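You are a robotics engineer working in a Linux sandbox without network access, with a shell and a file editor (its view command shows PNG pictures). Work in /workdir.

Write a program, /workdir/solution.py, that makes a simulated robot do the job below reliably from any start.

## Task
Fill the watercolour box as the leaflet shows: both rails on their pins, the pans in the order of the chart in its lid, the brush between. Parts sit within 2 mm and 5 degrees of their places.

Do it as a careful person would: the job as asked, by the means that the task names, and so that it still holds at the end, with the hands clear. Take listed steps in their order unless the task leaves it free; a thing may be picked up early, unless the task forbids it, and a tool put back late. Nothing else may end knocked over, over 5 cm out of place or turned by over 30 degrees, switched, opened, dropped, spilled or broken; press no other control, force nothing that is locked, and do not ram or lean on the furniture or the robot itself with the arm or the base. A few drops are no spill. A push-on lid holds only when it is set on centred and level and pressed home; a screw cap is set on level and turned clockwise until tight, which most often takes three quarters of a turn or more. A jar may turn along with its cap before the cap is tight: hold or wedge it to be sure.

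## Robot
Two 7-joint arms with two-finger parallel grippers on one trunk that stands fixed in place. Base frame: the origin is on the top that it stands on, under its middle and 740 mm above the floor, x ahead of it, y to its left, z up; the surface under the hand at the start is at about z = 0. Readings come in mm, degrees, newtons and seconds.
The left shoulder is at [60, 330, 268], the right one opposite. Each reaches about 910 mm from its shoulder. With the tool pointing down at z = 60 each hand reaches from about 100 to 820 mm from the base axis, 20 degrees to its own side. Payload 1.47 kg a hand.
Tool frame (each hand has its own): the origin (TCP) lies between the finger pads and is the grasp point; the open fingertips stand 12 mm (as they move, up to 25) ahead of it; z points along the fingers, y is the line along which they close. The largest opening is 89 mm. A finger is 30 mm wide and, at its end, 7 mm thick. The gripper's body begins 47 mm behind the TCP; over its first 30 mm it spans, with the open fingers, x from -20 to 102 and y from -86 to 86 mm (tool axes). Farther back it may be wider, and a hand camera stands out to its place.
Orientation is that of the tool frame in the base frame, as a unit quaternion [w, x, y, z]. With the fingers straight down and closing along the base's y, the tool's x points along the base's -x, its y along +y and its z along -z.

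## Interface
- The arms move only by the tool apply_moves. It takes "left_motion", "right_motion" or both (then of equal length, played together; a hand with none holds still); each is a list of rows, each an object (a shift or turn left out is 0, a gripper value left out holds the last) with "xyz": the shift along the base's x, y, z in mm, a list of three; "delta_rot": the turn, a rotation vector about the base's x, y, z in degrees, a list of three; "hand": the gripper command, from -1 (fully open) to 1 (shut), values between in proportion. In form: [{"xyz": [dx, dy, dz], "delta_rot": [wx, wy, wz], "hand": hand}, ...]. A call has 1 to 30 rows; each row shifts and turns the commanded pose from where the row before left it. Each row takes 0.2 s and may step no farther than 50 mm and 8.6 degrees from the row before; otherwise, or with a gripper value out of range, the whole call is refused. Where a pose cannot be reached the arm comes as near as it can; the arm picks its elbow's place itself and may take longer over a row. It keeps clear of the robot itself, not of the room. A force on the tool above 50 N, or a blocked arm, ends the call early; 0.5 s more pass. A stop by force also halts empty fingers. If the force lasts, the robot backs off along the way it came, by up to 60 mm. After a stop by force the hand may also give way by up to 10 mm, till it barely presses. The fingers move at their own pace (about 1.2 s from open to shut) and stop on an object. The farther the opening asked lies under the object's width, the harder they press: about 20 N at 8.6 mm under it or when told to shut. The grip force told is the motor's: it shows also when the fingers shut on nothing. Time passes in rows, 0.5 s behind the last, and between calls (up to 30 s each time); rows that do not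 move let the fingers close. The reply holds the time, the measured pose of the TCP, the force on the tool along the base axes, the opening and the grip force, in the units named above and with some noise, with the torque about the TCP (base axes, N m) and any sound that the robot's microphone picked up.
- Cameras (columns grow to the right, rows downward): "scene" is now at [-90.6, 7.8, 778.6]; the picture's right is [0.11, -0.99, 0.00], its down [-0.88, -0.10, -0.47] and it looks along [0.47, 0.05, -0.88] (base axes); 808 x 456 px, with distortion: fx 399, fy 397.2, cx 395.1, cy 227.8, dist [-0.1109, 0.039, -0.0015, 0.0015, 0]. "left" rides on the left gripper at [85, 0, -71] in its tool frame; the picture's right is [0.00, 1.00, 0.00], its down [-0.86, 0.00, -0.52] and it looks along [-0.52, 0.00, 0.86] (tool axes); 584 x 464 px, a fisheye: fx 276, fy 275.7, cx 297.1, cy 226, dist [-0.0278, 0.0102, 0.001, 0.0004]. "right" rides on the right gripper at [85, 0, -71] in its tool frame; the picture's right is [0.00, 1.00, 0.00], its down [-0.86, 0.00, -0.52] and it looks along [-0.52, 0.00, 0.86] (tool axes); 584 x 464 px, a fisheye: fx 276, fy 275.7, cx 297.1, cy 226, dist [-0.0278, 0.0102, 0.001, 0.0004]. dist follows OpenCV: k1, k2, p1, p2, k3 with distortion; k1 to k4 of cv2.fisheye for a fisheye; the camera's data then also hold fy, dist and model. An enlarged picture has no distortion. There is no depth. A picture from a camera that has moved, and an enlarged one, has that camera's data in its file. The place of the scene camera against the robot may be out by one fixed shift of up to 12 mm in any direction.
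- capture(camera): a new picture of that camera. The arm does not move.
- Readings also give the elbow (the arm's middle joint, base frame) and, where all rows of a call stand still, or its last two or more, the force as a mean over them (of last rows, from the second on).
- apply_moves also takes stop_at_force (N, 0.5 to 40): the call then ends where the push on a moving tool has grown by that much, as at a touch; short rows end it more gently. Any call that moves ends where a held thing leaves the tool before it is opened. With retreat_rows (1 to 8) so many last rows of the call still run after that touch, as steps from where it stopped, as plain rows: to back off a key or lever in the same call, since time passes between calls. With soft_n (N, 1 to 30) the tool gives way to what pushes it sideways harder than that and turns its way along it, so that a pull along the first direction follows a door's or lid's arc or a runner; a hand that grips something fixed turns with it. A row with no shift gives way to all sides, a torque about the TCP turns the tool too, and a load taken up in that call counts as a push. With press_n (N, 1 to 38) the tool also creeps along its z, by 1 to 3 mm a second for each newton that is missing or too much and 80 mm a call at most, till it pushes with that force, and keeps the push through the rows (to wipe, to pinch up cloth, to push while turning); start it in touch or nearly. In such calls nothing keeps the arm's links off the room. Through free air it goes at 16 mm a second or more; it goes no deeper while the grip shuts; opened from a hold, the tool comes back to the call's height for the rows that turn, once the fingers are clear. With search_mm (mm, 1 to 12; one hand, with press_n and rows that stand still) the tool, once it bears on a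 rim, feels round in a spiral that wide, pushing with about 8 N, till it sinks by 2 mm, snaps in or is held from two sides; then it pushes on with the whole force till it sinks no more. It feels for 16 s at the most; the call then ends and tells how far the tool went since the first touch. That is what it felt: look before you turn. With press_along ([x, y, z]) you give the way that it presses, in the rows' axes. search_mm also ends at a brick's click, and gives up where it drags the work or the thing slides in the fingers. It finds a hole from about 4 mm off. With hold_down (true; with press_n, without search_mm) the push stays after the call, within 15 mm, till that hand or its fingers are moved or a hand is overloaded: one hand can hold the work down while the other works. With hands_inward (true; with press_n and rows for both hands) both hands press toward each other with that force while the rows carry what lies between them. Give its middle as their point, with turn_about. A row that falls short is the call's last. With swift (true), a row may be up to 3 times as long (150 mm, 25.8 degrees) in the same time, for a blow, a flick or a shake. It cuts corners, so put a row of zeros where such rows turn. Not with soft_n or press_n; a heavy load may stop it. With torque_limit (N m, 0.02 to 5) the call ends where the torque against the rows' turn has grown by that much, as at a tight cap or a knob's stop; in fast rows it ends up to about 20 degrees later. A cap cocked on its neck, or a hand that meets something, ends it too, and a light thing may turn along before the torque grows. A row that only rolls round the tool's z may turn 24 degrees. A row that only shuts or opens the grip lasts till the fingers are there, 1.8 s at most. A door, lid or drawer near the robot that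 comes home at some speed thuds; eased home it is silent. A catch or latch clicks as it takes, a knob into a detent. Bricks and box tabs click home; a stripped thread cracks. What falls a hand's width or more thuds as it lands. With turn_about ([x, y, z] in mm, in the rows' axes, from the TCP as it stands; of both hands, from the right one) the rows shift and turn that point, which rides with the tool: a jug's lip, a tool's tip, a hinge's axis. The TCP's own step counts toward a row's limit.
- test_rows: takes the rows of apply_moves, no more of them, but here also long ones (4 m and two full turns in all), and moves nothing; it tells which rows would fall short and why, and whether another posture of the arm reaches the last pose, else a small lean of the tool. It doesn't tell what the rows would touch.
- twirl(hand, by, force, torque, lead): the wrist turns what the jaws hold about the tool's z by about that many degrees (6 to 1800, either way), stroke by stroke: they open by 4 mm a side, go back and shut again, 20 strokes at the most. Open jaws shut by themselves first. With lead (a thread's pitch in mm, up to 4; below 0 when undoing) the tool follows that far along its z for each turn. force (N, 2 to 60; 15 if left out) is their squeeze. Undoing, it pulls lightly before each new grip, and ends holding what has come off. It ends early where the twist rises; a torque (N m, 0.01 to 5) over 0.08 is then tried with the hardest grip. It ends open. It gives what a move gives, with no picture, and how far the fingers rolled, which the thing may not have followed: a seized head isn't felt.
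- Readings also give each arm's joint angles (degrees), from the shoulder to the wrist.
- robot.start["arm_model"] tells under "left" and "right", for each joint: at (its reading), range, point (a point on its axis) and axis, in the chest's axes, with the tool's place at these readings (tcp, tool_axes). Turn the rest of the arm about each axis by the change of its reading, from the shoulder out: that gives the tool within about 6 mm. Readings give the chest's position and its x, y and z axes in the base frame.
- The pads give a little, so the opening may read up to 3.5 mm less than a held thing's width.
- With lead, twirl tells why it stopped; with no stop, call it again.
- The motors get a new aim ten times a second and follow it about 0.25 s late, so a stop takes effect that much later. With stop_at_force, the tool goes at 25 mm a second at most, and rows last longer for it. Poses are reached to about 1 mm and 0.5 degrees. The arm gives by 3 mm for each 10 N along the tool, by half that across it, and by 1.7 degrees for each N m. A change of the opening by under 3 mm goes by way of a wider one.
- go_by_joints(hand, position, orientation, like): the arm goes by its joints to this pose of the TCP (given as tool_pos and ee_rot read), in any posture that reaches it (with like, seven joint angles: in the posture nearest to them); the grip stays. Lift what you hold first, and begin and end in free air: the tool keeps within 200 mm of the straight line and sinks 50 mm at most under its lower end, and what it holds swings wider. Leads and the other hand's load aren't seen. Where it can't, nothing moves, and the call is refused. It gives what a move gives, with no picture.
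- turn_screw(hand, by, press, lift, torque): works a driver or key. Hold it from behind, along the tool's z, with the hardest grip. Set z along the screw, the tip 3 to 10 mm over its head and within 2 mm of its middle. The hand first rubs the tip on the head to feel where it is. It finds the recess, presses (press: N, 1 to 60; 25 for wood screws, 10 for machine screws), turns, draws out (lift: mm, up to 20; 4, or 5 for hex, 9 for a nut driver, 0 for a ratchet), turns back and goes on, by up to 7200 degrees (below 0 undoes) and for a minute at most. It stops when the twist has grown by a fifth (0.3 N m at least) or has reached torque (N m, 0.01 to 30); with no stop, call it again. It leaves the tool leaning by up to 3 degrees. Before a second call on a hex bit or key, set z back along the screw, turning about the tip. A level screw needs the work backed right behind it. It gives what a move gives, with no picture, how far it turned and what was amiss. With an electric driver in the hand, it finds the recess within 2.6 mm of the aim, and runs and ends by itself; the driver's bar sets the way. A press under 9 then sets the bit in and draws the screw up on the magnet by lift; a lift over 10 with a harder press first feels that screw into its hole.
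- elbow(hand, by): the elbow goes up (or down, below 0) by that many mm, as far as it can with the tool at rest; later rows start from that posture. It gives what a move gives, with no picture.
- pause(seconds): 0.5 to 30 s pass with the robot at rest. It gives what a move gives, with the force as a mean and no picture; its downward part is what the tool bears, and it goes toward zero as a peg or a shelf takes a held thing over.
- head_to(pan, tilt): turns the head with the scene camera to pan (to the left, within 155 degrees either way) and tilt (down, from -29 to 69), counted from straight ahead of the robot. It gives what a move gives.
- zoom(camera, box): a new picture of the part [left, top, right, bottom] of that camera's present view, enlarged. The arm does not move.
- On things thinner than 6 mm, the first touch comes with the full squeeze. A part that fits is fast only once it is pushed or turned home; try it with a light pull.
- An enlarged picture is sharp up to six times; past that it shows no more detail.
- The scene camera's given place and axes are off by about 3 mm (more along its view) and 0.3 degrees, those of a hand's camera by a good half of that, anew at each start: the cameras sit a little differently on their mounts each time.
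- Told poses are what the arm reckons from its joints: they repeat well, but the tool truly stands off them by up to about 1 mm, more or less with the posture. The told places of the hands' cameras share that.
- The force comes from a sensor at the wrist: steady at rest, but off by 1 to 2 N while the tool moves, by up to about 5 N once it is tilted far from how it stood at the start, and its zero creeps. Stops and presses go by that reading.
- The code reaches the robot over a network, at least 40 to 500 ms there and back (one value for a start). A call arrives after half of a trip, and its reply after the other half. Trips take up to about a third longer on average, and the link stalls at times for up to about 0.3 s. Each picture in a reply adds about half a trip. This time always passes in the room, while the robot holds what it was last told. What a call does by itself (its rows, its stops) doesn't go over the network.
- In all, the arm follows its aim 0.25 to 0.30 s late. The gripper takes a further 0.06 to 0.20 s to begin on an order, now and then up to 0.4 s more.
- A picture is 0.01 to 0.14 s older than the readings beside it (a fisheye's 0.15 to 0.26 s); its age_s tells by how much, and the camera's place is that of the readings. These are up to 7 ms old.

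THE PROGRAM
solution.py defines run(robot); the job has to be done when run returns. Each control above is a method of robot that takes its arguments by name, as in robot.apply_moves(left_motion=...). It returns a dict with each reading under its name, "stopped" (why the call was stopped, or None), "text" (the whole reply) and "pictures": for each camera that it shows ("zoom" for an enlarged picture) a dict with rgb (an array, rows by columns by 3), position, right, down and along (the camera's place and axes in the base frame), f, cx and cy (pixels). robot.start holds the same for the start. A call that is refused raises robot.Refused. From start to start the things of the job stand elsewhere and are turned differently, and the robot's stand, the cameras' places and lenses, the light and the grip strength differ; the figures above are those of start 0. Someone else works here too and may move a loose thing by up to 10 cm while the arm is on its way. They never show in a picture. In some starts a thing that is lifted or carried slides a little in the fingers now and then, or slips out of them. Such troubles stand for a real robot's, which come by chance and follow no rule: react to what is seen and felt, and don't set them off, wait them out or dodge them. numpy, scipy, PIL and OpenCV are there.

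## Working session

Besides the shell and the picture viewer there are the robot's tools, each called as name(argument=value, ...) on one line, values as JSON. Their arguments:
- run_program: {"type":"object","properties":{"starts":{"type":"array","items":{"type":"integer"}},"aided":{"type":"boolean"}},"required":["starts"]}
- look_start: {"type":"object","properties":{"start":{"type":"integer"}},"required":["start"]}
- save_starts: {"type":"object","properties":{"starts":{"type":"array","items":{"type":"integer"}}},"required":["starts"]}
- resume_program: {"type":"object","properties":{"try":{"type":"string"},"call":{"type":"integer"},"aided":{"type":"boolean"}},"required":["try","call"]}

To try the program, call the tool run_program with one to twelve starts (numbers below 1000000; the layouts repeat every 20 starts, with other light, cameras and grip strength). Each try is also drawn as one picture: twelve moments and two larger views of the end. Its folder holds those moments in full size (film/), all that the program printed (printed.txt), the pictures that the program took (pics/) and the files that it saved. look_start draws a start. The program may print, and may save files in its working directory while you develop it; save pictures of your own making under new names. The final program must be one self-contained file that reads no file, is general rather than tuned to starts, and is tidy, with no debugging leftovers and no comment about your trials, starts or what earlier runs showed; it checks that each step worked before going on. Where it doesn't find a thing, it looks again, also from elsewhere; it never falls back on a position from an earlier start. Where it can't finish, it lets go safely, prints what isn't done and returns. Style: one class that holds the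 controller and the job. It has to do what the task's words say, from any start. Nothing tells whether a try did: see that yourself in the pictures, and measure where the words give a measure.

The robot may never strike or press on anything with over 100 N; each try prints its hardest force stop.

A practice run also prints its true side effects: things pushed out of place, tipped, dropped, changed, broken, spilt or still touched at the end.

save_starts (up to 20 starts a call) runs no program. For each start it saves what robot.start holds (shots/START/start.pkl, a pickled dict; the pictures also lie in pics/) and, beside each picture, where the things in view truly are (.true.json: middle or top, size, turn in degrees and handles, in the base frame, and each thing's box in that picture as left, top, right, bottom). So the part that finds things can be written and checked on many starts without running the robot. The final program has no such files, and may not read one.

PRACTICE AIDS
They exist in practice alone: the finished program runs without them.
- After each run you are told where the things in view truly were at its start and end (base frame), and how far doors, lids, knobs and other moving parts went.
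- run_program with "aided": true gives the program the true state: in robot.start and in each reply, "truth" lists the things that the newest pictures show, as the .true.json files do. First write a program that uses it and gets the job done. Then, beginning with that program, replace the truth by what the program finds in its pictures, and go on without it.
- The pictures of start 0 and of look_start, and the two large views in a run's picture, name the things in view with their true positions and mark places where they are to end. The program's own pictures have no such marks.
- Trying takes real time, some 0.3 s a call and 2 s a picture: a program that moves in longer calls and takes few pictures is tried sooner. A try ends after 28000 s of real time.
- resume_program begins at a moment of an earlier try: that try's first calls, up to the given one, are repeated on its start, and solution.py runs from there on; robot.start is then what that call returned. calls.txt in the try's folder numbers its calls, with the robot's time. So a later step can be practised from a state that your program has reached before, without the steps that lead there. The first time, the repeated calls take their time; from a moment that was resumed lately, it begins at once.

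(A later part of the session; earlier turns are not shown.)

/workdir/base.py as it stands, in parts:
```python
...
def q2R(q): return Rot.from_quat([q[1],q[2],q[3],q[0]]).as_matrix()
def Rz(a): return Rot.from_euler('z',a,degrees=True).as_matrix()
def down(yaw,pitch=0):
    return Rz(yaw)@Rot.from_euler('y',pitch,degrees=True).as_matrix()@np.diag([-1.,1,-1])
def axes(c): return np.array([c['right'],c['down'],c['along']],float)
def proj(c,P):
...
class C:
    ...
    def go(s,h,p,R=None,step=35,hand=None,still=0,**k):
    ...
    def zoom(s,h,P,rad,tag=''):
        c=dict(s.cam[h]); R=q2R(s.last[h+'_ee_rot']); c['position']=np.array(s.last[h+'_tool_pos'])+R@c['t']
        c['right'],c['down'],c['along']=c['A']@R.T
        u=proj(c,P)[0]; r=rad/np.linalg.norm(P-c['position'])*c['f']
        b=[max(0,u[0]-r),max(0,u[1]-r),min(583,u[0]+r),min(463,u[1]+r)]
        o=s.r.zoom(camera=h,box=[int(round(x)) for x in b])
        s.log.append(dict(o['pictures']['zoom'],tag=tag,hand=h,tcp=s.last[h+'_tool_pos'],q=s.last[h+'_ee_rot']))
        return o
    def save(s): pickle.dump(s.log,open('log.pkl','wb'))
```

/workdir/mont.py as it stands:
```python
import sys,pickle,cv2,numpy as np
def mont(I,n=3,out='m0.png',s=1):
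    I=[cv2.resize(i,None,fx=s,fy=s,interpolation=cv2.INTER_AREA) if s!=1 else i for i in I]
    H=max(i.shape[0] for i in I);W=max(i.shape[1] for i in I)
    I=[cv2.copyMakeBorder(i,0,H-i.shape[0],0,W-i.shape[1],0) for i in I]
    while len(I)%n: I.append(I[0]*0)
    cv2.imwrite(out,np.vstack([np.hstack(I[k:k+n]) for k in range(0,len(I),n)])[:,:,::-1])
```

View /workdir/m0.png

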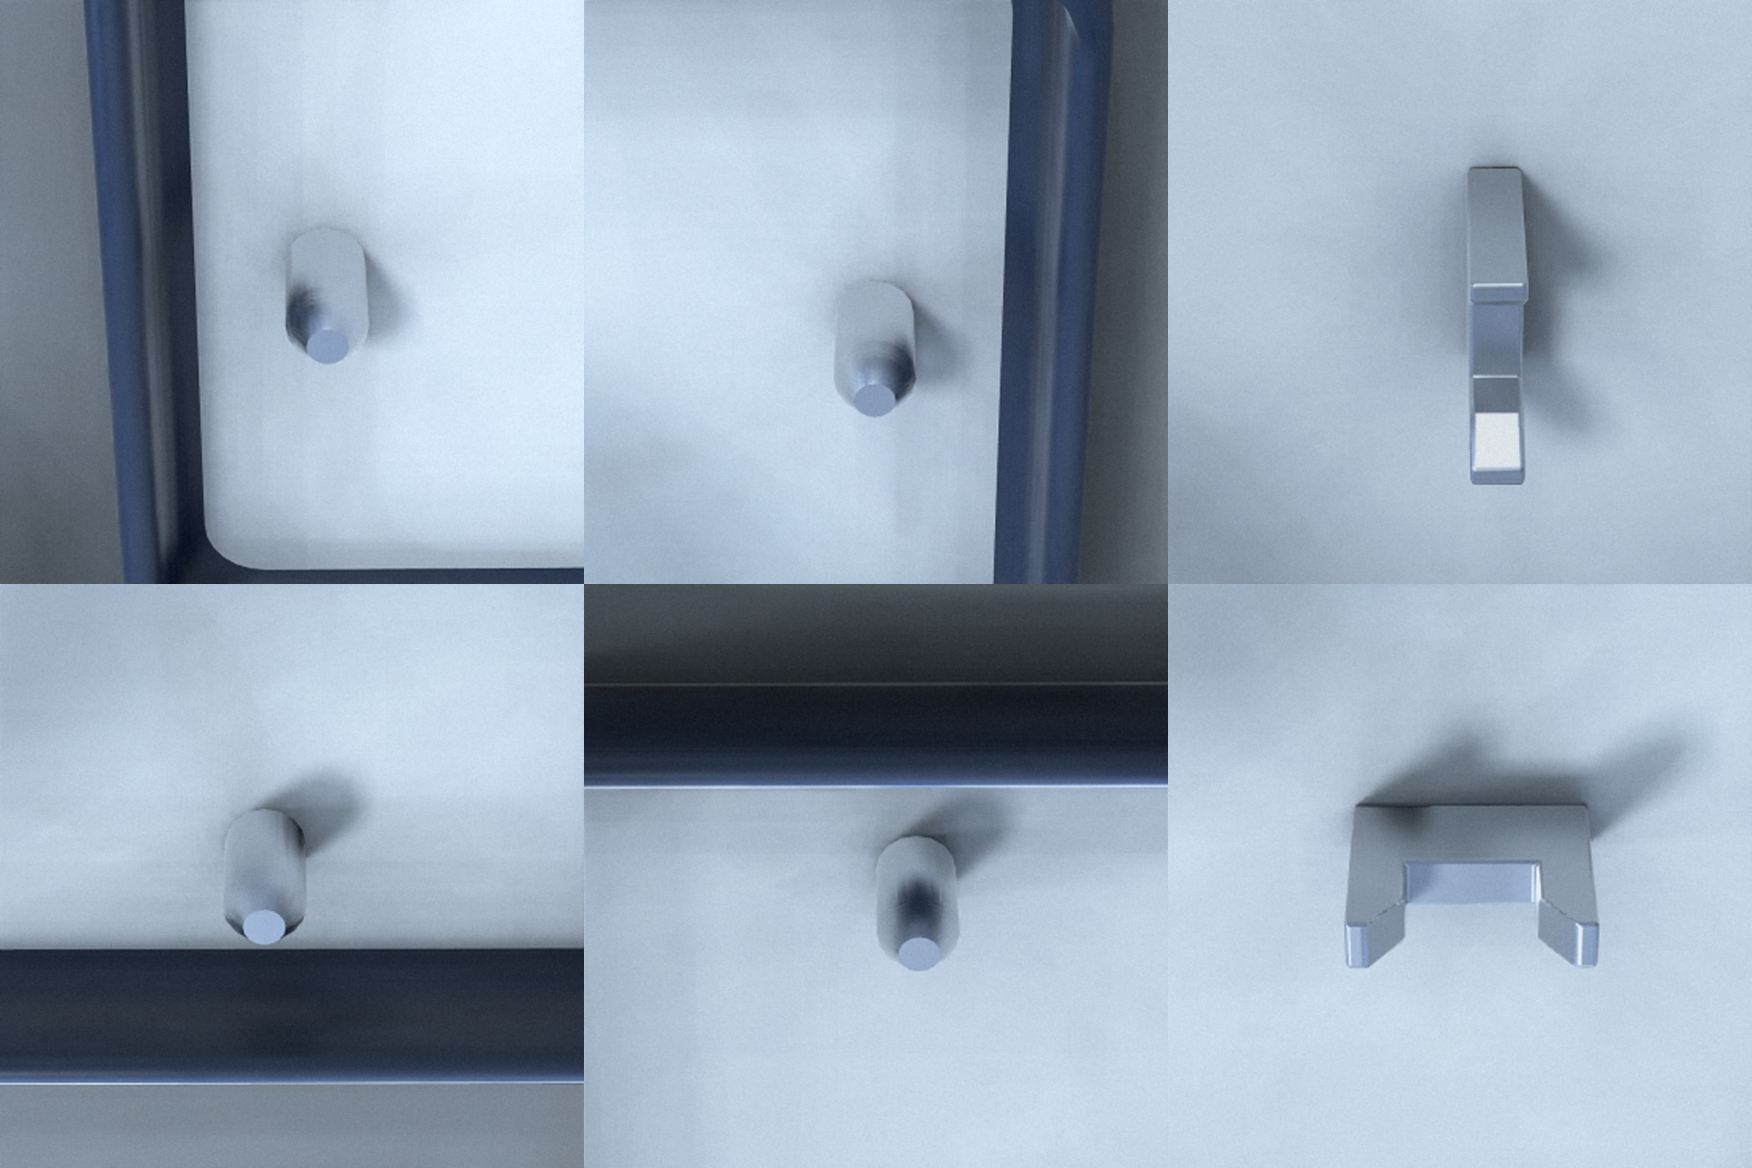

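View /workdir/m1.png

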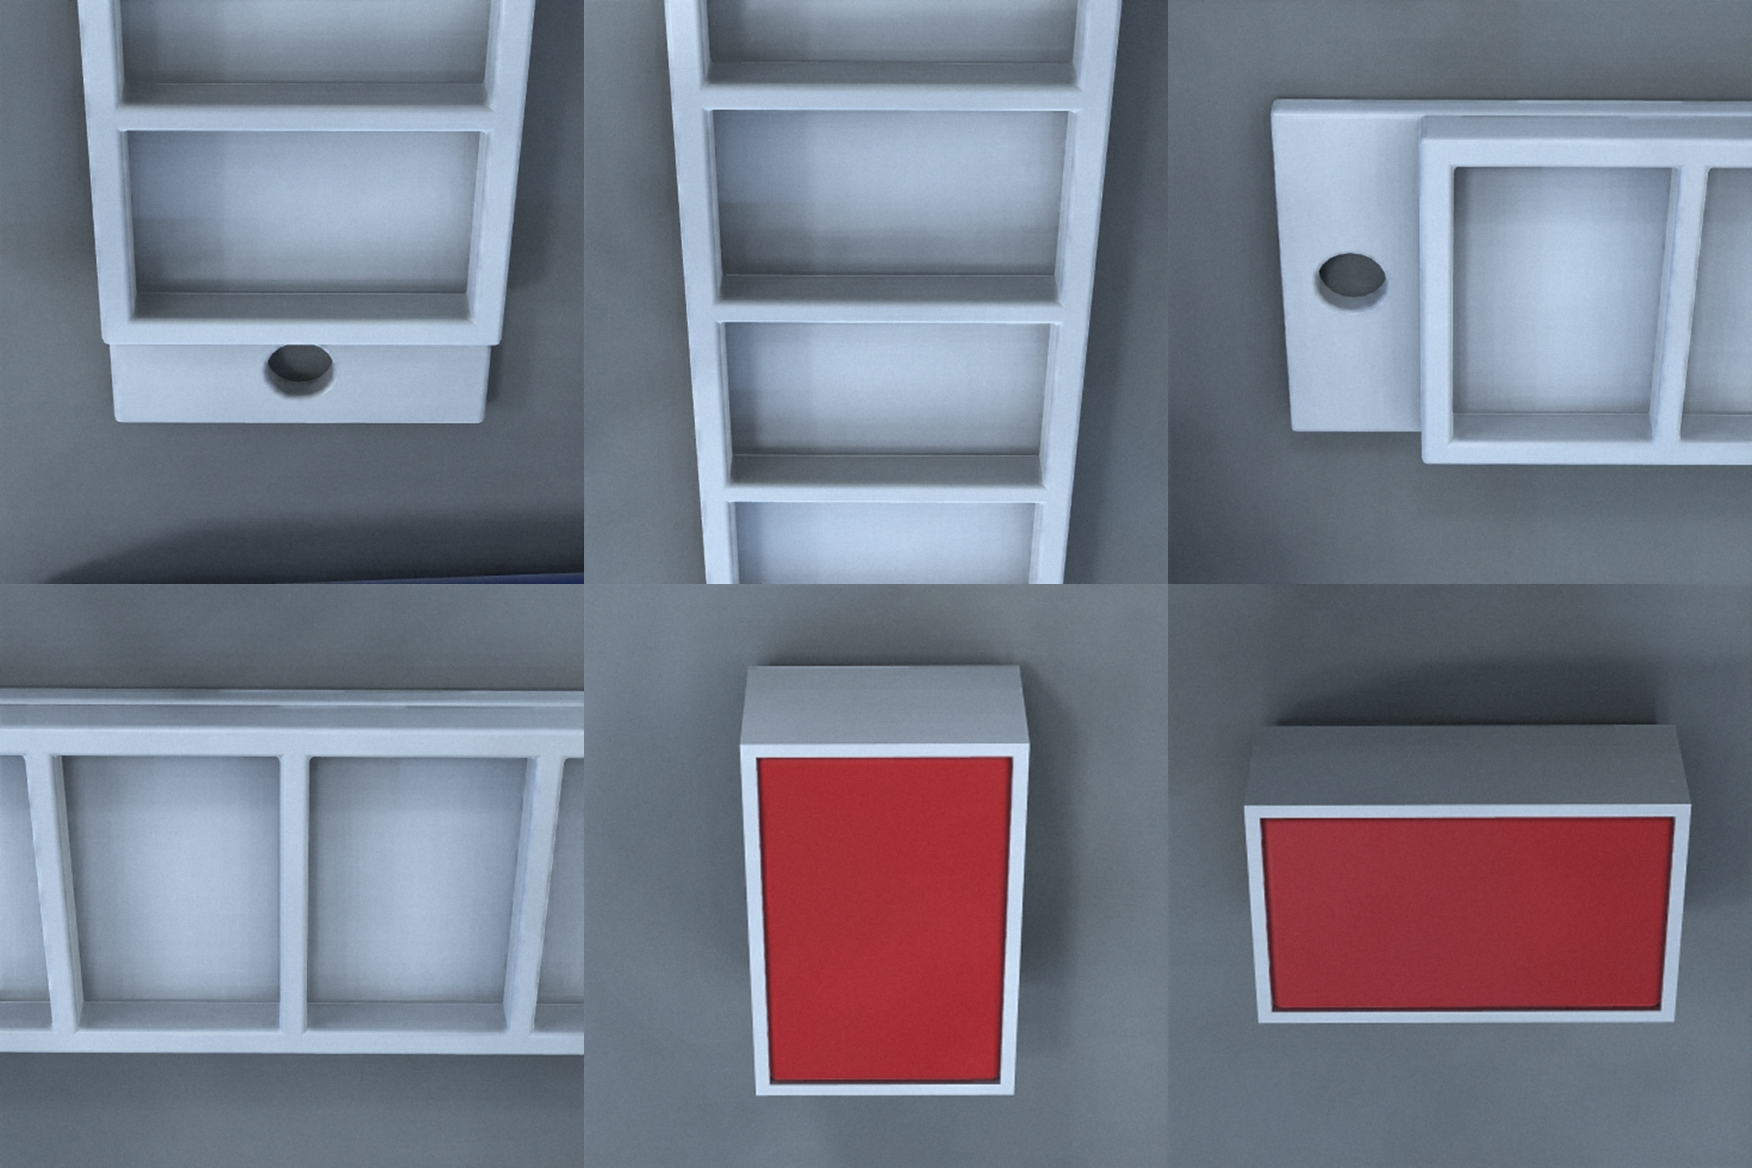

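View /workdir/m2.png

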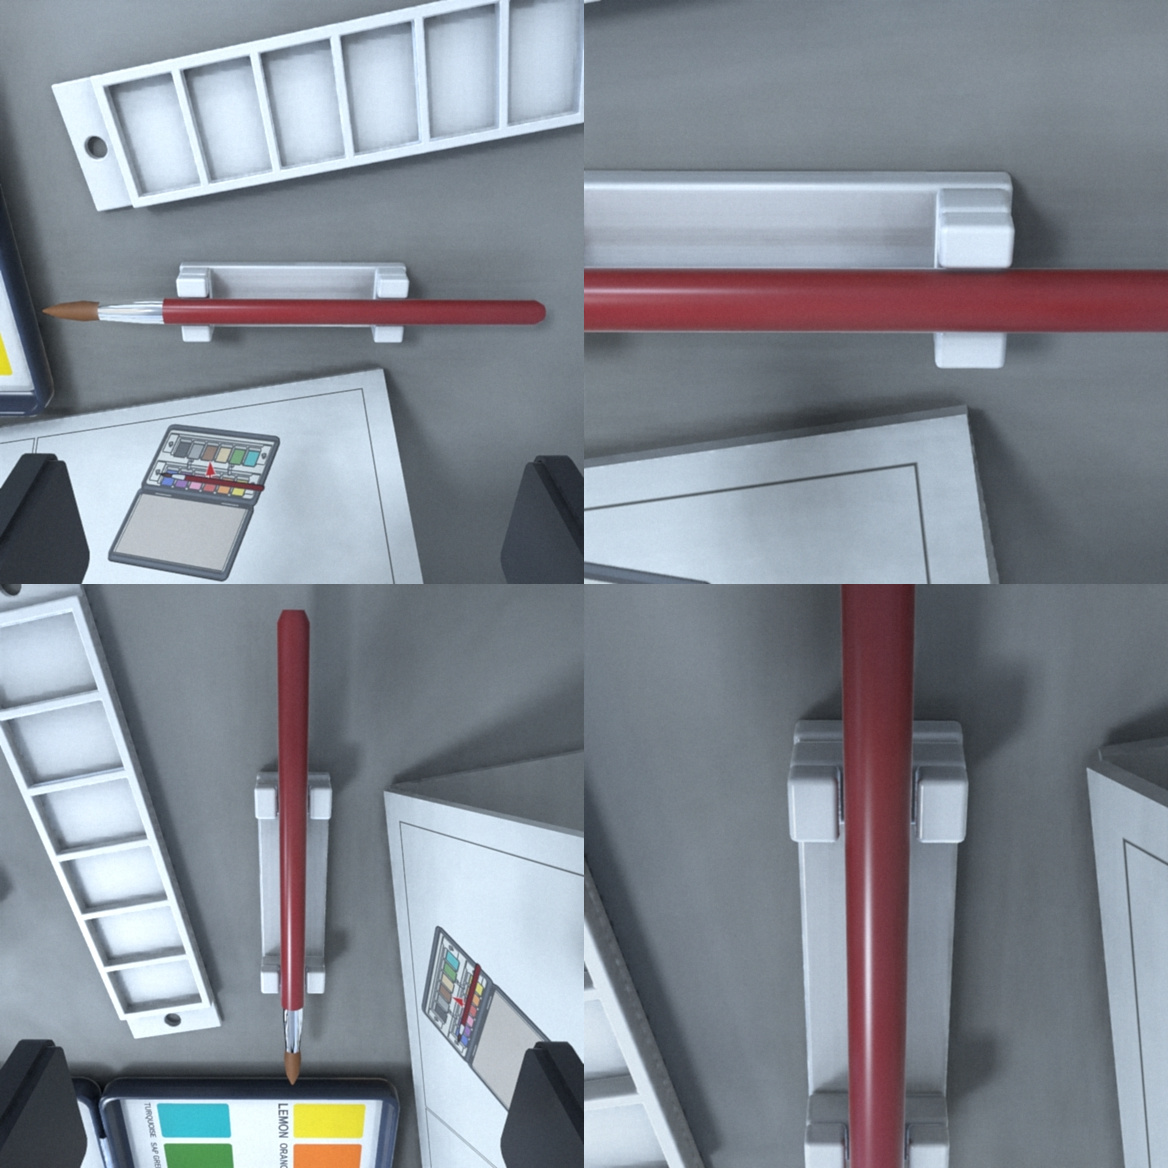

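```bash
cd /workdir; cat > tri.py <<'E'
from base import *
from mont import mont
L=pickle.load(open('runs/004_start0/log.pkl','rb'))
def ray(c,u,v):
    d=np.array([(u-c['cx'])/c['f'],(v-c['cy'])/c['f'],1])@axes(c); return d/np.linalg.norm(d)
def tri(*obs):
    A=np.zeros((3,3));b=np.zeros(3)
    for i,u,v in obs:
        d=ray(L[i],u,v);M=np.eye(3)-np.outer(d,d);A+=M;b+=M@L[i]['position']
    P=np.linalg.solve(A,b)
    return P,max(np.linalg.norm(np.cross(P-L[i]['position'],ray(L[i],u,v))) for i,u,v in obs)
def onz(i,u,v,z):
    d=ray(L[i],u,v);p=L[i]['position'];return p+d*(z-p[2])/d[2]
np.set_printoptions(precision=2,suppress=True)
if __name__=='__main__':
    def loc(P,B,y): return Rz(y).T@(P-np.array(B))
    bx=lambda P:loc(P,[308,77,0],-101); rl=lambda P:loc(P,[437,-171,0],-93); pn=lambda P:loc(P,[306,-177,0],-115)
    def show(n,f,*o):
        P,e=tri(*o);print(n,f(P),round(e,2));return P
    show('pin1',bx,(1,328,346),(5,264,343)); show('pin2',bx,(2,875-584,400),(6,919-584,954-584))
    show('cradle top a',bx,(3,1471-1168,484),(7,1597-1168,967-584)); show('cradle top b',bx,(3,1526-1168,286),(7,1346-1168,924-584))
    show('cradle foot',bx,(3,1522-1168,168),(7,1356-1168,805-584))
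    for z in (2,3):print('foot',z,bx(onz(7,1356-1168,221,z)),bx(onz(7,1587-1168,221,z)),'pin base',bx(onz(1,328,228,z)),bx(onz(5,264,809-584,z)))
    show('cradle bed',bx,(3,1474-1168,377),(7,1537-1168,902-584))
    print('cradle bed',[bx(onz(7,u-1168,v-584,8)) for u,v in((1406,862),(1537,862),(1406,902),(1537,902))])
    show('floor corner',bx,(1,208,540),(1,208,541)) if 0 else 0
    print('pin sides',bx(onz(1,286,300,7)),bx(onz(1,368,300,7)),'tip',bx(onz(1,307,346,13)),bx(onz(1,349,346,13)))
    show('rail hole top',rl,(11,299,370),(14,1351-1168,282))
    show('rail plate corner',rl,(11,116,422),(14,1272-1168,111));show('rail plate corner',rl,(11,484,422),(14,1293-1168,431))
    show('rail frame corner',rl,(11,103,344),(14,1421-1168,139));show('rail frame corner',rl,(11,499,344),(14,1424-1168,463))
    show('pocket',rl,(11,132,320),(14,1453-1168,166));show('pocket',rl,(11,471,320),(14,1453-1168,441))
    show('pocket',rl,(11,119,130),(14,1680-1168,167));show('pocket',rl,(11,490,131),(14,1655-1168,441))
    show('pocket floor',rl,(11,466,293),(14,1456-1168,412))
    print('hole',rl(onz(14,1315-1168,282,3)),rl(onz(14,1387-1168,282,3)))
    print('pockets',[rl(onz(15,u,756-584,8)) for u in(26,62,280,310,534,565)])
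    for o in (((16,741-584,744-584),(17,1690-1168,804-584)),((16,1029-584,744-584),(17,1245-1168,805-584)),((16,757-584,1094-584),(17,1674-1168,1021-584))):
        pass
    for i,pts in ((16,[(741,744),(1029,744),(1014,1094),(757,1094),(757,758),(1013,758),(1000,1084),(770,1084)]),(17,[(1245,805),(1690,804),(1674,1021),(1259,1022),(1261,818),(1675,817),(1661,1011),(1274,1011)])):
        print([pn(onz(i,u%584,v-584,13))[:2] for u,v in pts])
    print([pn(onz(16,u%584,v-584,0))[:2] for u,v in [(749,667),(1020,667)]],[pn(onz(17,u%584,v-584,0))[:2] for u,v in [(1254,727),(1676,725)]])
    mont([L[i]['rgb'] for i in (0,4,8,9,10,13)])
E
python3 tri.py
```

```text
pin1 [77.83 31.96 14.91] 0.67
pin2 [-80.02 -29.28  15.75] 0.58
cradle top a [34.47 10.13 20.24] 0.58
cradle top b [30.72 -7.71 20.39] 0.57
cradle foot [30.59 -7.81  4.5 ] 0.69
foot 2 [32.74 -7.51  2.  ] [32.66 10.72  2.  ] pin base [77.2  29.44  2.  ] [76.5  32.27  2.  ]
foot 3 [32.12 -7.45  3.  ] [32.04 10.65  3.  ] pin base [77.23 28.8   3.  ] [75.88 32.28  3.  ]
cradle bed [34.21  6.08 12.43] 0.61
cradle bed [array([34.15, -3.44,  8.  ]), array([34.11,  6.61,  8.  ]), array([37.87, -3.48,  8.  ]), array([37.83,  6.7 ,  8.  ])]
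pin sides [80.44 32.73  7.  ] [74.23 32.74  7.  ] tip [78.91 32.7  13.  ] [75.83 32.7  13.  ]
rail hole top [79.14  1.24  2.71] 0.48
rail plate corner [ 86.01 -18.22   2.74] 0.61
rail plate corner [86.05 20.92  2.65] 0.51
rail frame corner [ 71.88 -18.22   7.86] 0.55
rail frame corner [71.84 20.76  7.81] 0.49
pocket [ 68.99 -15.27   7.75] 0.6
pocket [68.85 17.76  7.85] 0.55
pocket [ 48.01 -15.35   7.71] 0.47
pocket [47.96 18.    7.56] 0.65
pocket floor [68.61 17.65  3.49] 0.67
hole [82.42  0.59  3.  ] [75.2   0.56  3.  ]
pockets [array([ 24.42, -15.4 ,   8.  ]), array([ 21.12, -15.42,   8.  ]), array([  1.09, -15.5 ,   8.  ]), array([ -1.66, -15.51,   8.  ]), array([-22.23, -15.6 ,   8.  ]), array([-25.07, -15.62,   8.  ])]
[array([  9.2 , -14.65]), array([-10.94, -14.61]), array([-11.05,  17.63]), array([ 9.13, 17.59]), array([  8.12, -13.49]), array([ -9.86, -13.45]), array([-9.92, 16.6 ]), array([ 8.08, 16.56])]
[array([ -9.92, -14.14]), array([-10.04,  17.95]), array([10.03, 18.08]), array([ 10.17, -14.1 ]), array([ -8.8 , -13.04]), array([-8.92, 16.94]), array([ 9.04, 17.01]), array([  9.08, -12.88])]
[array([  9.37, -13.54]), array([-11.2, -13.5])] [array([ -8.72, -14.63]), array([-8.94, 18.37])]
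```

View /workdir/m0.png

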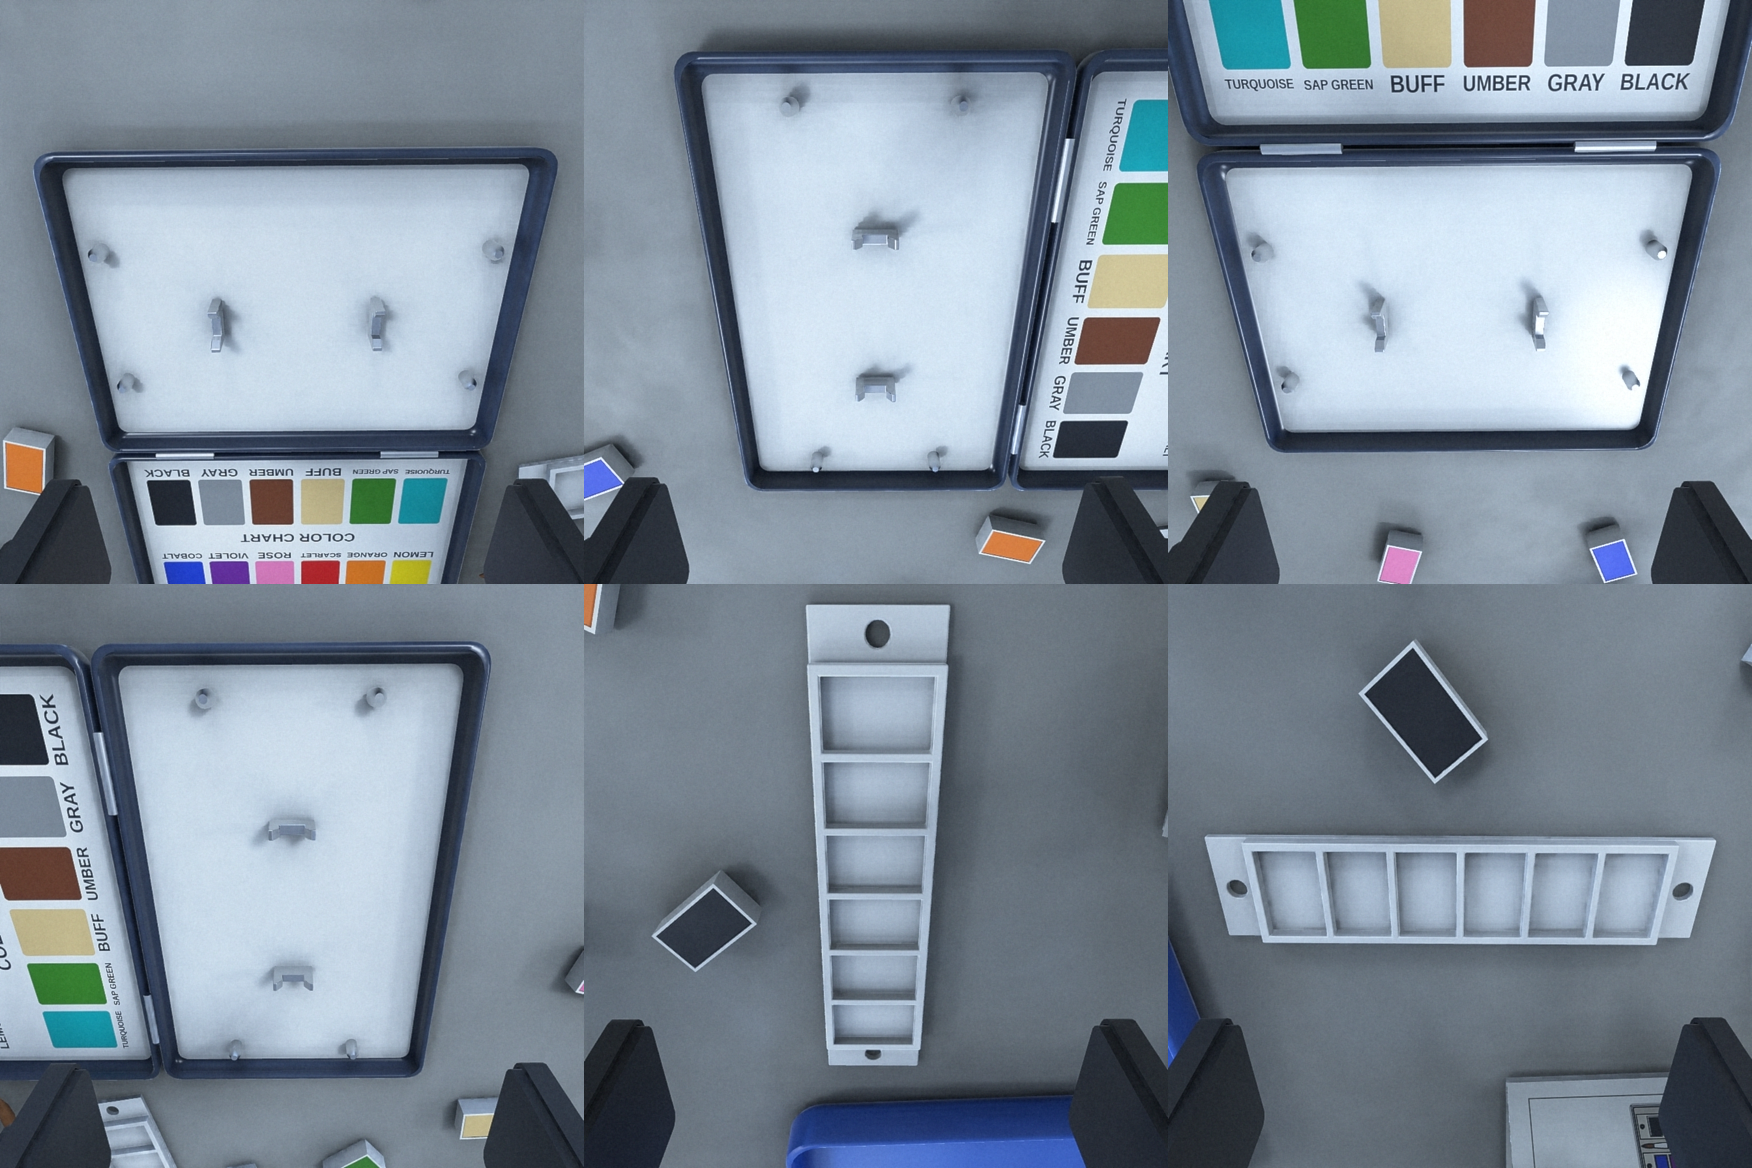

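```bash
cd /workdir; cat base.py > solution.py; cat >> solution.py <<'E'
def run(robot):
    c=C(robot)
    # finger pictures with the right hand's camera looking at the left hand
    c.go('left',[400,150,200],down(0),hand=0.28)
    sc=robot.start['pictures']['scene']
    def szoom(P,rad,tag):
        u=proj(sc,P)[0]; r=rad/np.linalg.norm(P-sc['position'])*sc['f']
        o=robot.zoom(camera='scene',box=[int(u[0]-r),int(u[1]-r/2),int(u[0]+r),int(u[1]+r/2)])
        c.log.append(dict(o['pictures']['zoom'],tag=tag,tcp=c.last['left_tool_pos'],q=c.last['left_ee_rot'],op=c.last['left_opening']))
    c.go('right',[400,-300,280])
    szoom(np.array([560,100,100.]),350,'leaf')
    P=np.array([230,100,480.]); 
    v=P-sc['position']; v/=np.linalg.norm(v)
    c.go('left',[350,150,400],down(0))
    c.go('left',P,down(0,40),still=2); print(c.last['left_tool_pos'],c.last['left_ee_rot'],v)
    szoom(P,130,'f')
    R=down(0,40)@Rz(90)
    c.go('left',P,R,still=2); print(c.last['left_tool_pos'],c.last['left_ee_rot'])
    szoom(P,130,'f')
    c.go('left',[350,250,350],down(0))
    c.go('left',[400,400,300],down(0))
    h='right'
    c.go(h,[300,0,150],down(-90),hand=0.28)
    c.go(h,[308,77,80],down(-101),still=2)
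    R=down(-101)
    c.zoom(h,c.p[h]+[0,0,-15],30,'own')
    def rep(tag):
        o=c.last; print(tag,np.round(np.array(o[h+'_tool_pos'])-c.p[h],2),np.round(Rot.from_matrix(q2R(o[h+'_ee_rot'])@c.R[h].T).as_rotvec(degrees=True),2),o['time_s'])
    rep('arr')
    c.last=robot.pause(seconds=1); rep('pause')
    for d in ([.2,0,0],)*6+([-.2,0,0],)*6+([0,.3,0],)*5+([0,-.3,0],)*5+([0,0,-1],)*6+([0,0,3],[0,0,-3],[0,0,5],[0,0,-5],[0,0,10],[0,0,-10]):
        c.go(h,c.p[h]+d); rep(str(d))
    for k in range(3):
        c.go(h,c.p[h]+[0,0,10]); rep('up'); c.go(h,c.p[h]+[0,0,-10],step=1,stop_at_force=2); rep('slowdown')
    o=robot.test_rows(right_motion=[dict(xyz=[0,0,50]),dict(xyz=[-130,190,0]),dict(xyz=[0,0,-90]),dict(xyz=[0,0,0],delta_rot=[0,0,120]),dict(xyz=[400,100,0])]); print(o)
    c.save()
E
```

```text
(no output)
```

run_program(starts=[0])

```text
start 0: the program ran to its end; ended at 67 s after 55 calls; force stops 0; side effects: none; picture: runs/005_start0/film.png
truly, at the start (base frame, mm): watercolour box middle [308.0, 77.0, 10.0], turned -101.0 degrees; pan rail middle [435.0, 263.0, 4.0], turned -90.0 degrees; pan rail middle [437.0, -171.0, 4.0], turned -93.0 degrees; yellow paint pan middle [333.0, 311.0, 7.0], turned -85.0 degrees; orange paint pan middle [358.0, -72.0, 7.0], turned -117.0 degrees; red paint pan middle [306.0, -177.0, 7.0], turned -115.0 degrees; pink paint pan middle [167.0, 141.0, 7.0], turned -117.0 degrees; purple paint pan middle [374.0, 262.0, 7.0], turned -176.0 degrees; blue paint pan middle [147.0, 19.0, 7.0], turned -78.0 degrees; teal paint pan middle [210.0, -150.0, 7.0], turned -114.0 degrees; green paint pan middle [305.0, 253.0, 7.0], turned -62.0 degrees; beige paint pan middle [224.0, 227.0, 7.0],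 turned -97.0 degrees; brown paint pan middle [285.0, -128.0, 7.0], turned -84.0 degrees; grey paint pan middle [280.0, 304.0, 7.0], turned -64.0 degrees; black paint pan middle [377.0, -179.0, 7.0], turned -53.0 degrees; travel brush middle [497.0, 236.0, 17.0], turned -101.0 degrees
truly, at the end (base frame, mm): watercolour box middle [308.0, 77.0, 10.0], turned -101.0 degrees; pan rail middle [435.0, 263.0, 4.0], turned -90.0 degrees; pan rail middle [437.0, -171.0, 4.0], turned -93.0 degrees; yellow paint pan middle [333.0, 311.0, 7.0], turned -85.0 degrees; orange paint pan middle [358.0, -72.0, 7.0], turned -117.0 degrees; red paint pan middle [306.0, -177.0, 7.0], turned -115.0 degrees; pink paint pan middle [167.0, 141.0, 7.0], turned -117.0 degrees; purple paint pan middle [374.0, 262.0, 7.0], turned -176.0 degrees; blue paint pan middle [147.0, 19.0, 7.0], turned -78.0 degrees; teal paint pan middle [210.0, -150.0, 7.0], turned -114.0 degrees; green paint pan middle [305.0, 253.0, 7.0], turned -62.0 degrees; beige paint pan middle [224.0, 227.0, 7.0], turned -97.0 degrees; brown paint pan middle [285.0, -128.0, 7.0], turned -84.0 degrees; grey paint pan middle [280.0, 304.0, 7.0], turned -64.0 degrees; black paint pan middle [377.0, -179.0, 7.0], turned -53.0 degrees; travel brush middle [497.0, 236.0, 17.0], turned -101.0 degrees
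]
arr [0.3 0.4 1. ] [-0.18 -0.15 -0.03] 22.7
pause [0.3 0.3 1. ] [-0.18 -0.15 -0.03] 24.6
[0.2, 0, 0] [0.1 0.3 1. ] [-0.18 -0.15 -0.03] 25.5
[0.2, 0, 0] [-0.1  0.3  1. ] [-0.18 -0.15 -0.03] 26.4
[0.2, 0, 0] [0.8 0.1 0.7] [-0.18 -0.15 -0.03] 27.3
[0.2, 0, 0] [0.5 0.2 0.8] [-0.18 -0.15 -0.03] 28.2
[0.2, 0, 0] [0.3 0.2 0.7] [-0.18 -0.15 -0.03] 29.1
[0.2, 0, 0] [0.1 0.2 0.7] [-0.18 -0.15 -0.03] 30.0
[-0.2, 0, 0] [0.3 0.2 0.7] [-0.18 -0.15 -0.03] 30.9
[-0.2, 0, 0] [0.5 0.2 0.8] [-0.18 -0.15 -0.03] 31.9
[-0.2, 0, 0] [0.7 0.2 0.7] [-0.18 -0.15 -0.03] 32.8
[-0.2, 0, 0] [0.9 0.2 0.8] [-0.18 -0.15 -0.03] 33.7
[-0.2, 0, 0] [0.2 0.3 0.9] [-0.18 -0.15 -0.03] 34.6
[-0.2, 0, 0] [0.4 0.2 0.9] [-0.18 -0.15 -0.03] 35.6
[0, 0.3, 0] [0.4 0.  0.9] [-0.18 -0.15 -0.03] 36.5
[0, 0.3, 0] [ 0.4 -0.3  0.9] [-0.18 -0.15 -0.03] 37.4
[0, 0.3, 0] [0.4 0.4 0.7] [-0.18 -0.15 -0.03] 38.3
[0, 0.3, 0] [0.4 0.  0.8] [-0.18 -0.15 -0.03] 39.2
[0, 0.3, 0] [ 0.4 -0.3  0.8] [-0.18 -0.15 -0.03] 40.1
[0, -0.3, 0] [0.4 0.  0.8] [-0.18 -0.15 -0.03] 41.0
[0, -0.3, 0] [0.4 0.3 0.8] [-0.18 -0.15 -0.03] 41.9
[0, -0.3, 0] [0.4 0.6 0.8] [-0.18 -0.15 -0.03] 42.8
[0, -0.3, 0] [ 0.4 -0.1  0.6] [-0.18 -0.15 -0.03] 43.7
[0, -0.3, 0] [0.3 0.1 0.5] [-0.18 -0.15 -0.03] 44.6
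[0, 0, -1] [0.3 0.1 0.7] [-0.18 -0.15 -0.03] 45.5
[0, 0, -1] [0.2 0.3 0.4] [-0.18 -0.15 -0.03] 46.5
[0, 0, -1] [0.3 0.2 0.6] [-0.18 -0.15 -0.03] 47.4
[0, 0, -1] [0.3 0.2 0.6] [-0.18 -0.15 -0.03] 48.3
[0, 0, -1] [0.3 0.2 1.6] [-0.18 -0.15 -0.03] 49.2
[0, 0, -1] [0.1 0.1 1.4] [-0.18 -0.15 -0.03] 50.1
[0, 0, 3] [0.3 0.3 0.6] [-0.18 -0.15 -0.03] 51.1
[0, 0, -3] [0.3 0.4 0.6] [-0.18 -0.15 -0.03] 52.0
[0, 0, 5] [0.1 0.2 1.5] [-0.18 -0.15 -0.03] 52.9
[0, 0, -5] [0.4 0.2 0.4] [-0.18 -0.15 -0.03] 53.8
[0, 0, 10] [0.1 0.  0.2] [-0.18 -0.15 -0.03] 54.7
[0, 0, -10] [0.2 0.6 0.6] [-0.18 -0.15 -0.03] 55.6
up [ 0.2 -0.1  0.4] [-0.18 -0.15 -0.03] 56.5
slowdown [ 0.6 -0.1  0.3] [-0.18 -0.15 -0.03] 59.2
up [0.4 0.  0.8] [-0.18 -0.15 -0.03] 60.1
slowdown [0.7 0.6 1.2] [-0.18 -0.15 -0.03] 62.8
up [0.4 0.2 1. ] [-0.18 -0.15 -0.03] 63.7
slowdown [0.7 0.5 0.4] [-0.18 -0.15 -0.03] 66.4
{'stopped': None, 'text': 'right hand would fall short: row 2, 3, 4, 5 (row 2: the arm would meet the other arm; short by 85.0 mm and 0.0 degrees; no clear posture reaches the last pose from here)', 'right hand would fall short': 'row 2, 3, 4, 5 (row 2: the arm would meet the other arm; short by 85.0 mm and 0.0 degrees; no clear posture reaches the last pose from here)', 'pictures': {}}
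```

```bash
cd /workdir; head -3 runs/005_start0/printed.txt; python3 -c "
from mont import *
L=pickle.load(open('runs/005_start0/log.pkl','rb'))
mont([l['rgb'] for l in L],2)
"
cat base.py > solution.py; cat >> solution.py <<'E'
def run(robot):
    c=C(robot)
    h='right'
    c.go('left',[400,450,300])
    c.go(h,[300,0,150],down(-90),hand=0.28)
    c.go(h,[308,77,80],down(-101),still=2)
    D=[]
    p0=c.p[h].copy()
    def rep(tag):
        o=c.last; D.append((tag,c.p[h]-p0,np.array(o[h+'_tool_pos'])-p0,o[h+'_joint angles'],o[h+'_ee_rot'],o[h+'_elbow']))
    rep('arr')
    for ax in range(3):
        for sg in (1,-1):
            for k in range(25):
                c.go(h,c.p[h]+np.eye(3)[ax]*sg*0.16); rep(ax)
    for k in range(8):
        c.go(h,p0+[0,0,8]); c.go(h,p0); rep('rep')
    pickle.dump(D,open('D.pkl','wb'))
E
```

```text
[245.2, 105.8, 470.3] [-0.298, 0.001, 0.955, 0.002] [ 0.71608333  0.20593538 -0.66694474]
[245.6, 106.0, 469.9] [-0.211, 0.654, 0.674, -0.27]
arr [0.3 0.4 1. ] [-0.18 -0.15 -0.03] 22.7
```

View /workdir/m0.png

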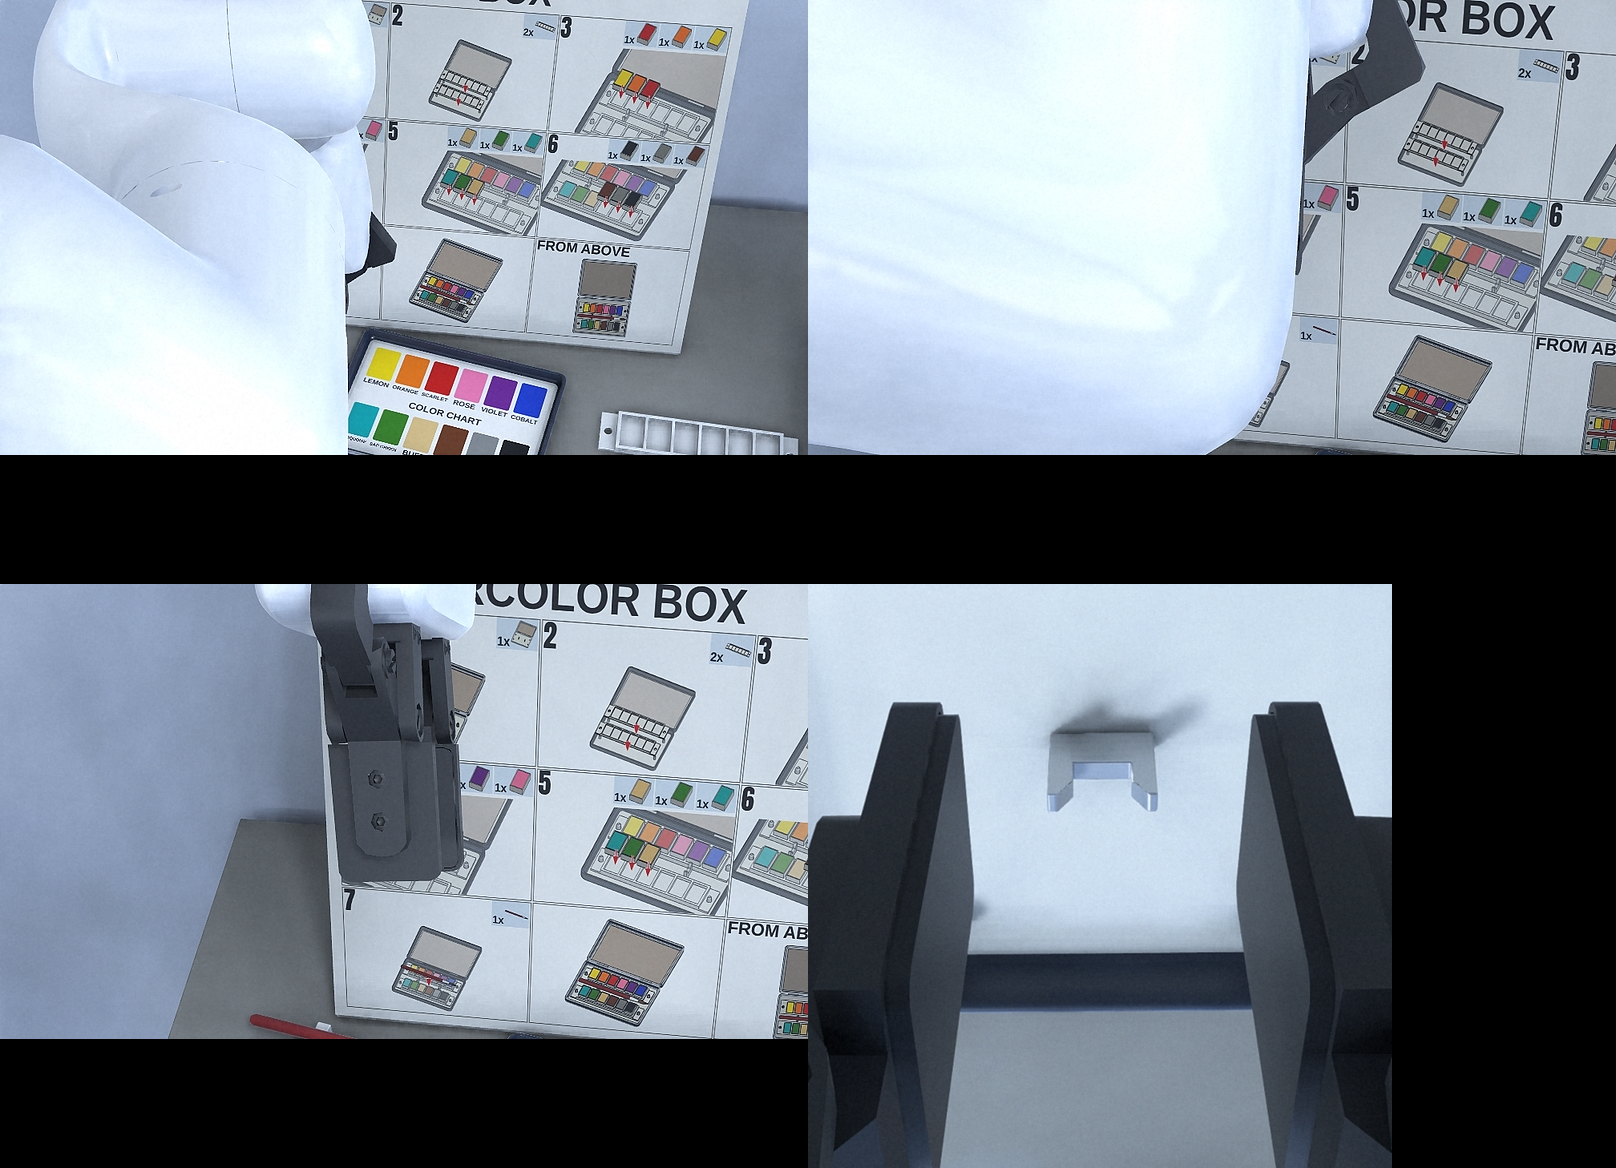

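run_program(starts=[0], aided=true)

```text
start 0: the program ran to its end; ended at 157 s after 169 calls; force stops 0; side effects: none; picture: runs/006_start0/film.png
truly, at the start (base frame, mm): watercolour box middle [308.0, 77.0, 10.0], turned -101.0 degrees; pan rail middle [435.0, 263.0, 4.0], turned -90.0 degrees; pan rail middle [437.0, -171.0, 4.0], turned -93.0 degrees; yellow paint pan middle [333.0, 311.0, 7.0], turned -85.0 degrees; orange paint pan middle [358.0, -72.0, 7.0], turned -117.0 degrees; red paint pan middle [306.0, -177.0, 7.0], turned -115.0 degrees; pink paint pan middle [167.0, 141.0, 7.0], turned -117.0 degrees; purple paint pan middle [374.0, 262.0, 7.0], turned -176.0 degrees; blue paint pan middle [147.0, 19.0, 7.0], turned -78.0 degrees; teal paint pan middle [210.0, -150.0, 7.0], turned -114.0 degrees; green paint pan middle [305.0, 253.0, 7.0], turned -62.0 degrees; beige paint pan middle [224.0, 227.0, 7.0], turned -97.0 degrees; brown paint pan middle [285.0, -128.0, 7.0], turned -84.0 degrees; grey paint pan middle [280.0, 304.0, 7.0], turned -64.0 degrees; black paint pan middle [377.0, -179.0, 7.0], turned -53.0 degrees; travel brush middle [497.0, 236.0, 17.0], turned -101.0 degrees
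truly, at the end (base frame, mm): watercolour box middle [308.0, 77.0, 10.0], turned -101.0 degrees; pan rail middle [435.0, 263.0, 4.0], turned -90.0 degrees; pan rail middle [437.0, -171.0, 4.0], turned -93.0 degrees; yellow paint pan middle [333.0, 311.0, 7.0], turned -85.0 degrees; orange paint pan middle [358.0, -72.0, 7.0], turned -117.0 degrees; red paint pan middle [306.0, -177.0, 7.0], turned -115.0 degrees; pink paint pan middle [167.0, 141.0, 7.0], turned -117.0 degrees; purple paint pan middle [374.0, 262.0, 7.0], turned -176.0 degrees; blue paint pan middle [147.0, 19.0, 7.0], turned -78.0 degrees; teal paint pan middle [210.0, -150.0, 7.0], turned -114.0 degrees; green paint pan middle [305.0, 253.0, 7.0], turned -62.0 degrees; beige paint pan middle [224.0, 227.0, 7.0], turned -97.0 degrees; brown paint pan middle [285.0, -128.0, 7.0], turned -84.0 degrees; grey paint pan middle [280.0, 304.0, 7.0], turned -64.0 degrees; black paint pan middle [377.0, -179.0, 7.0], turned -53.0 degrees; travel brush middle [497.0, 236.0, 17.0], turned -101.0 degrees
```

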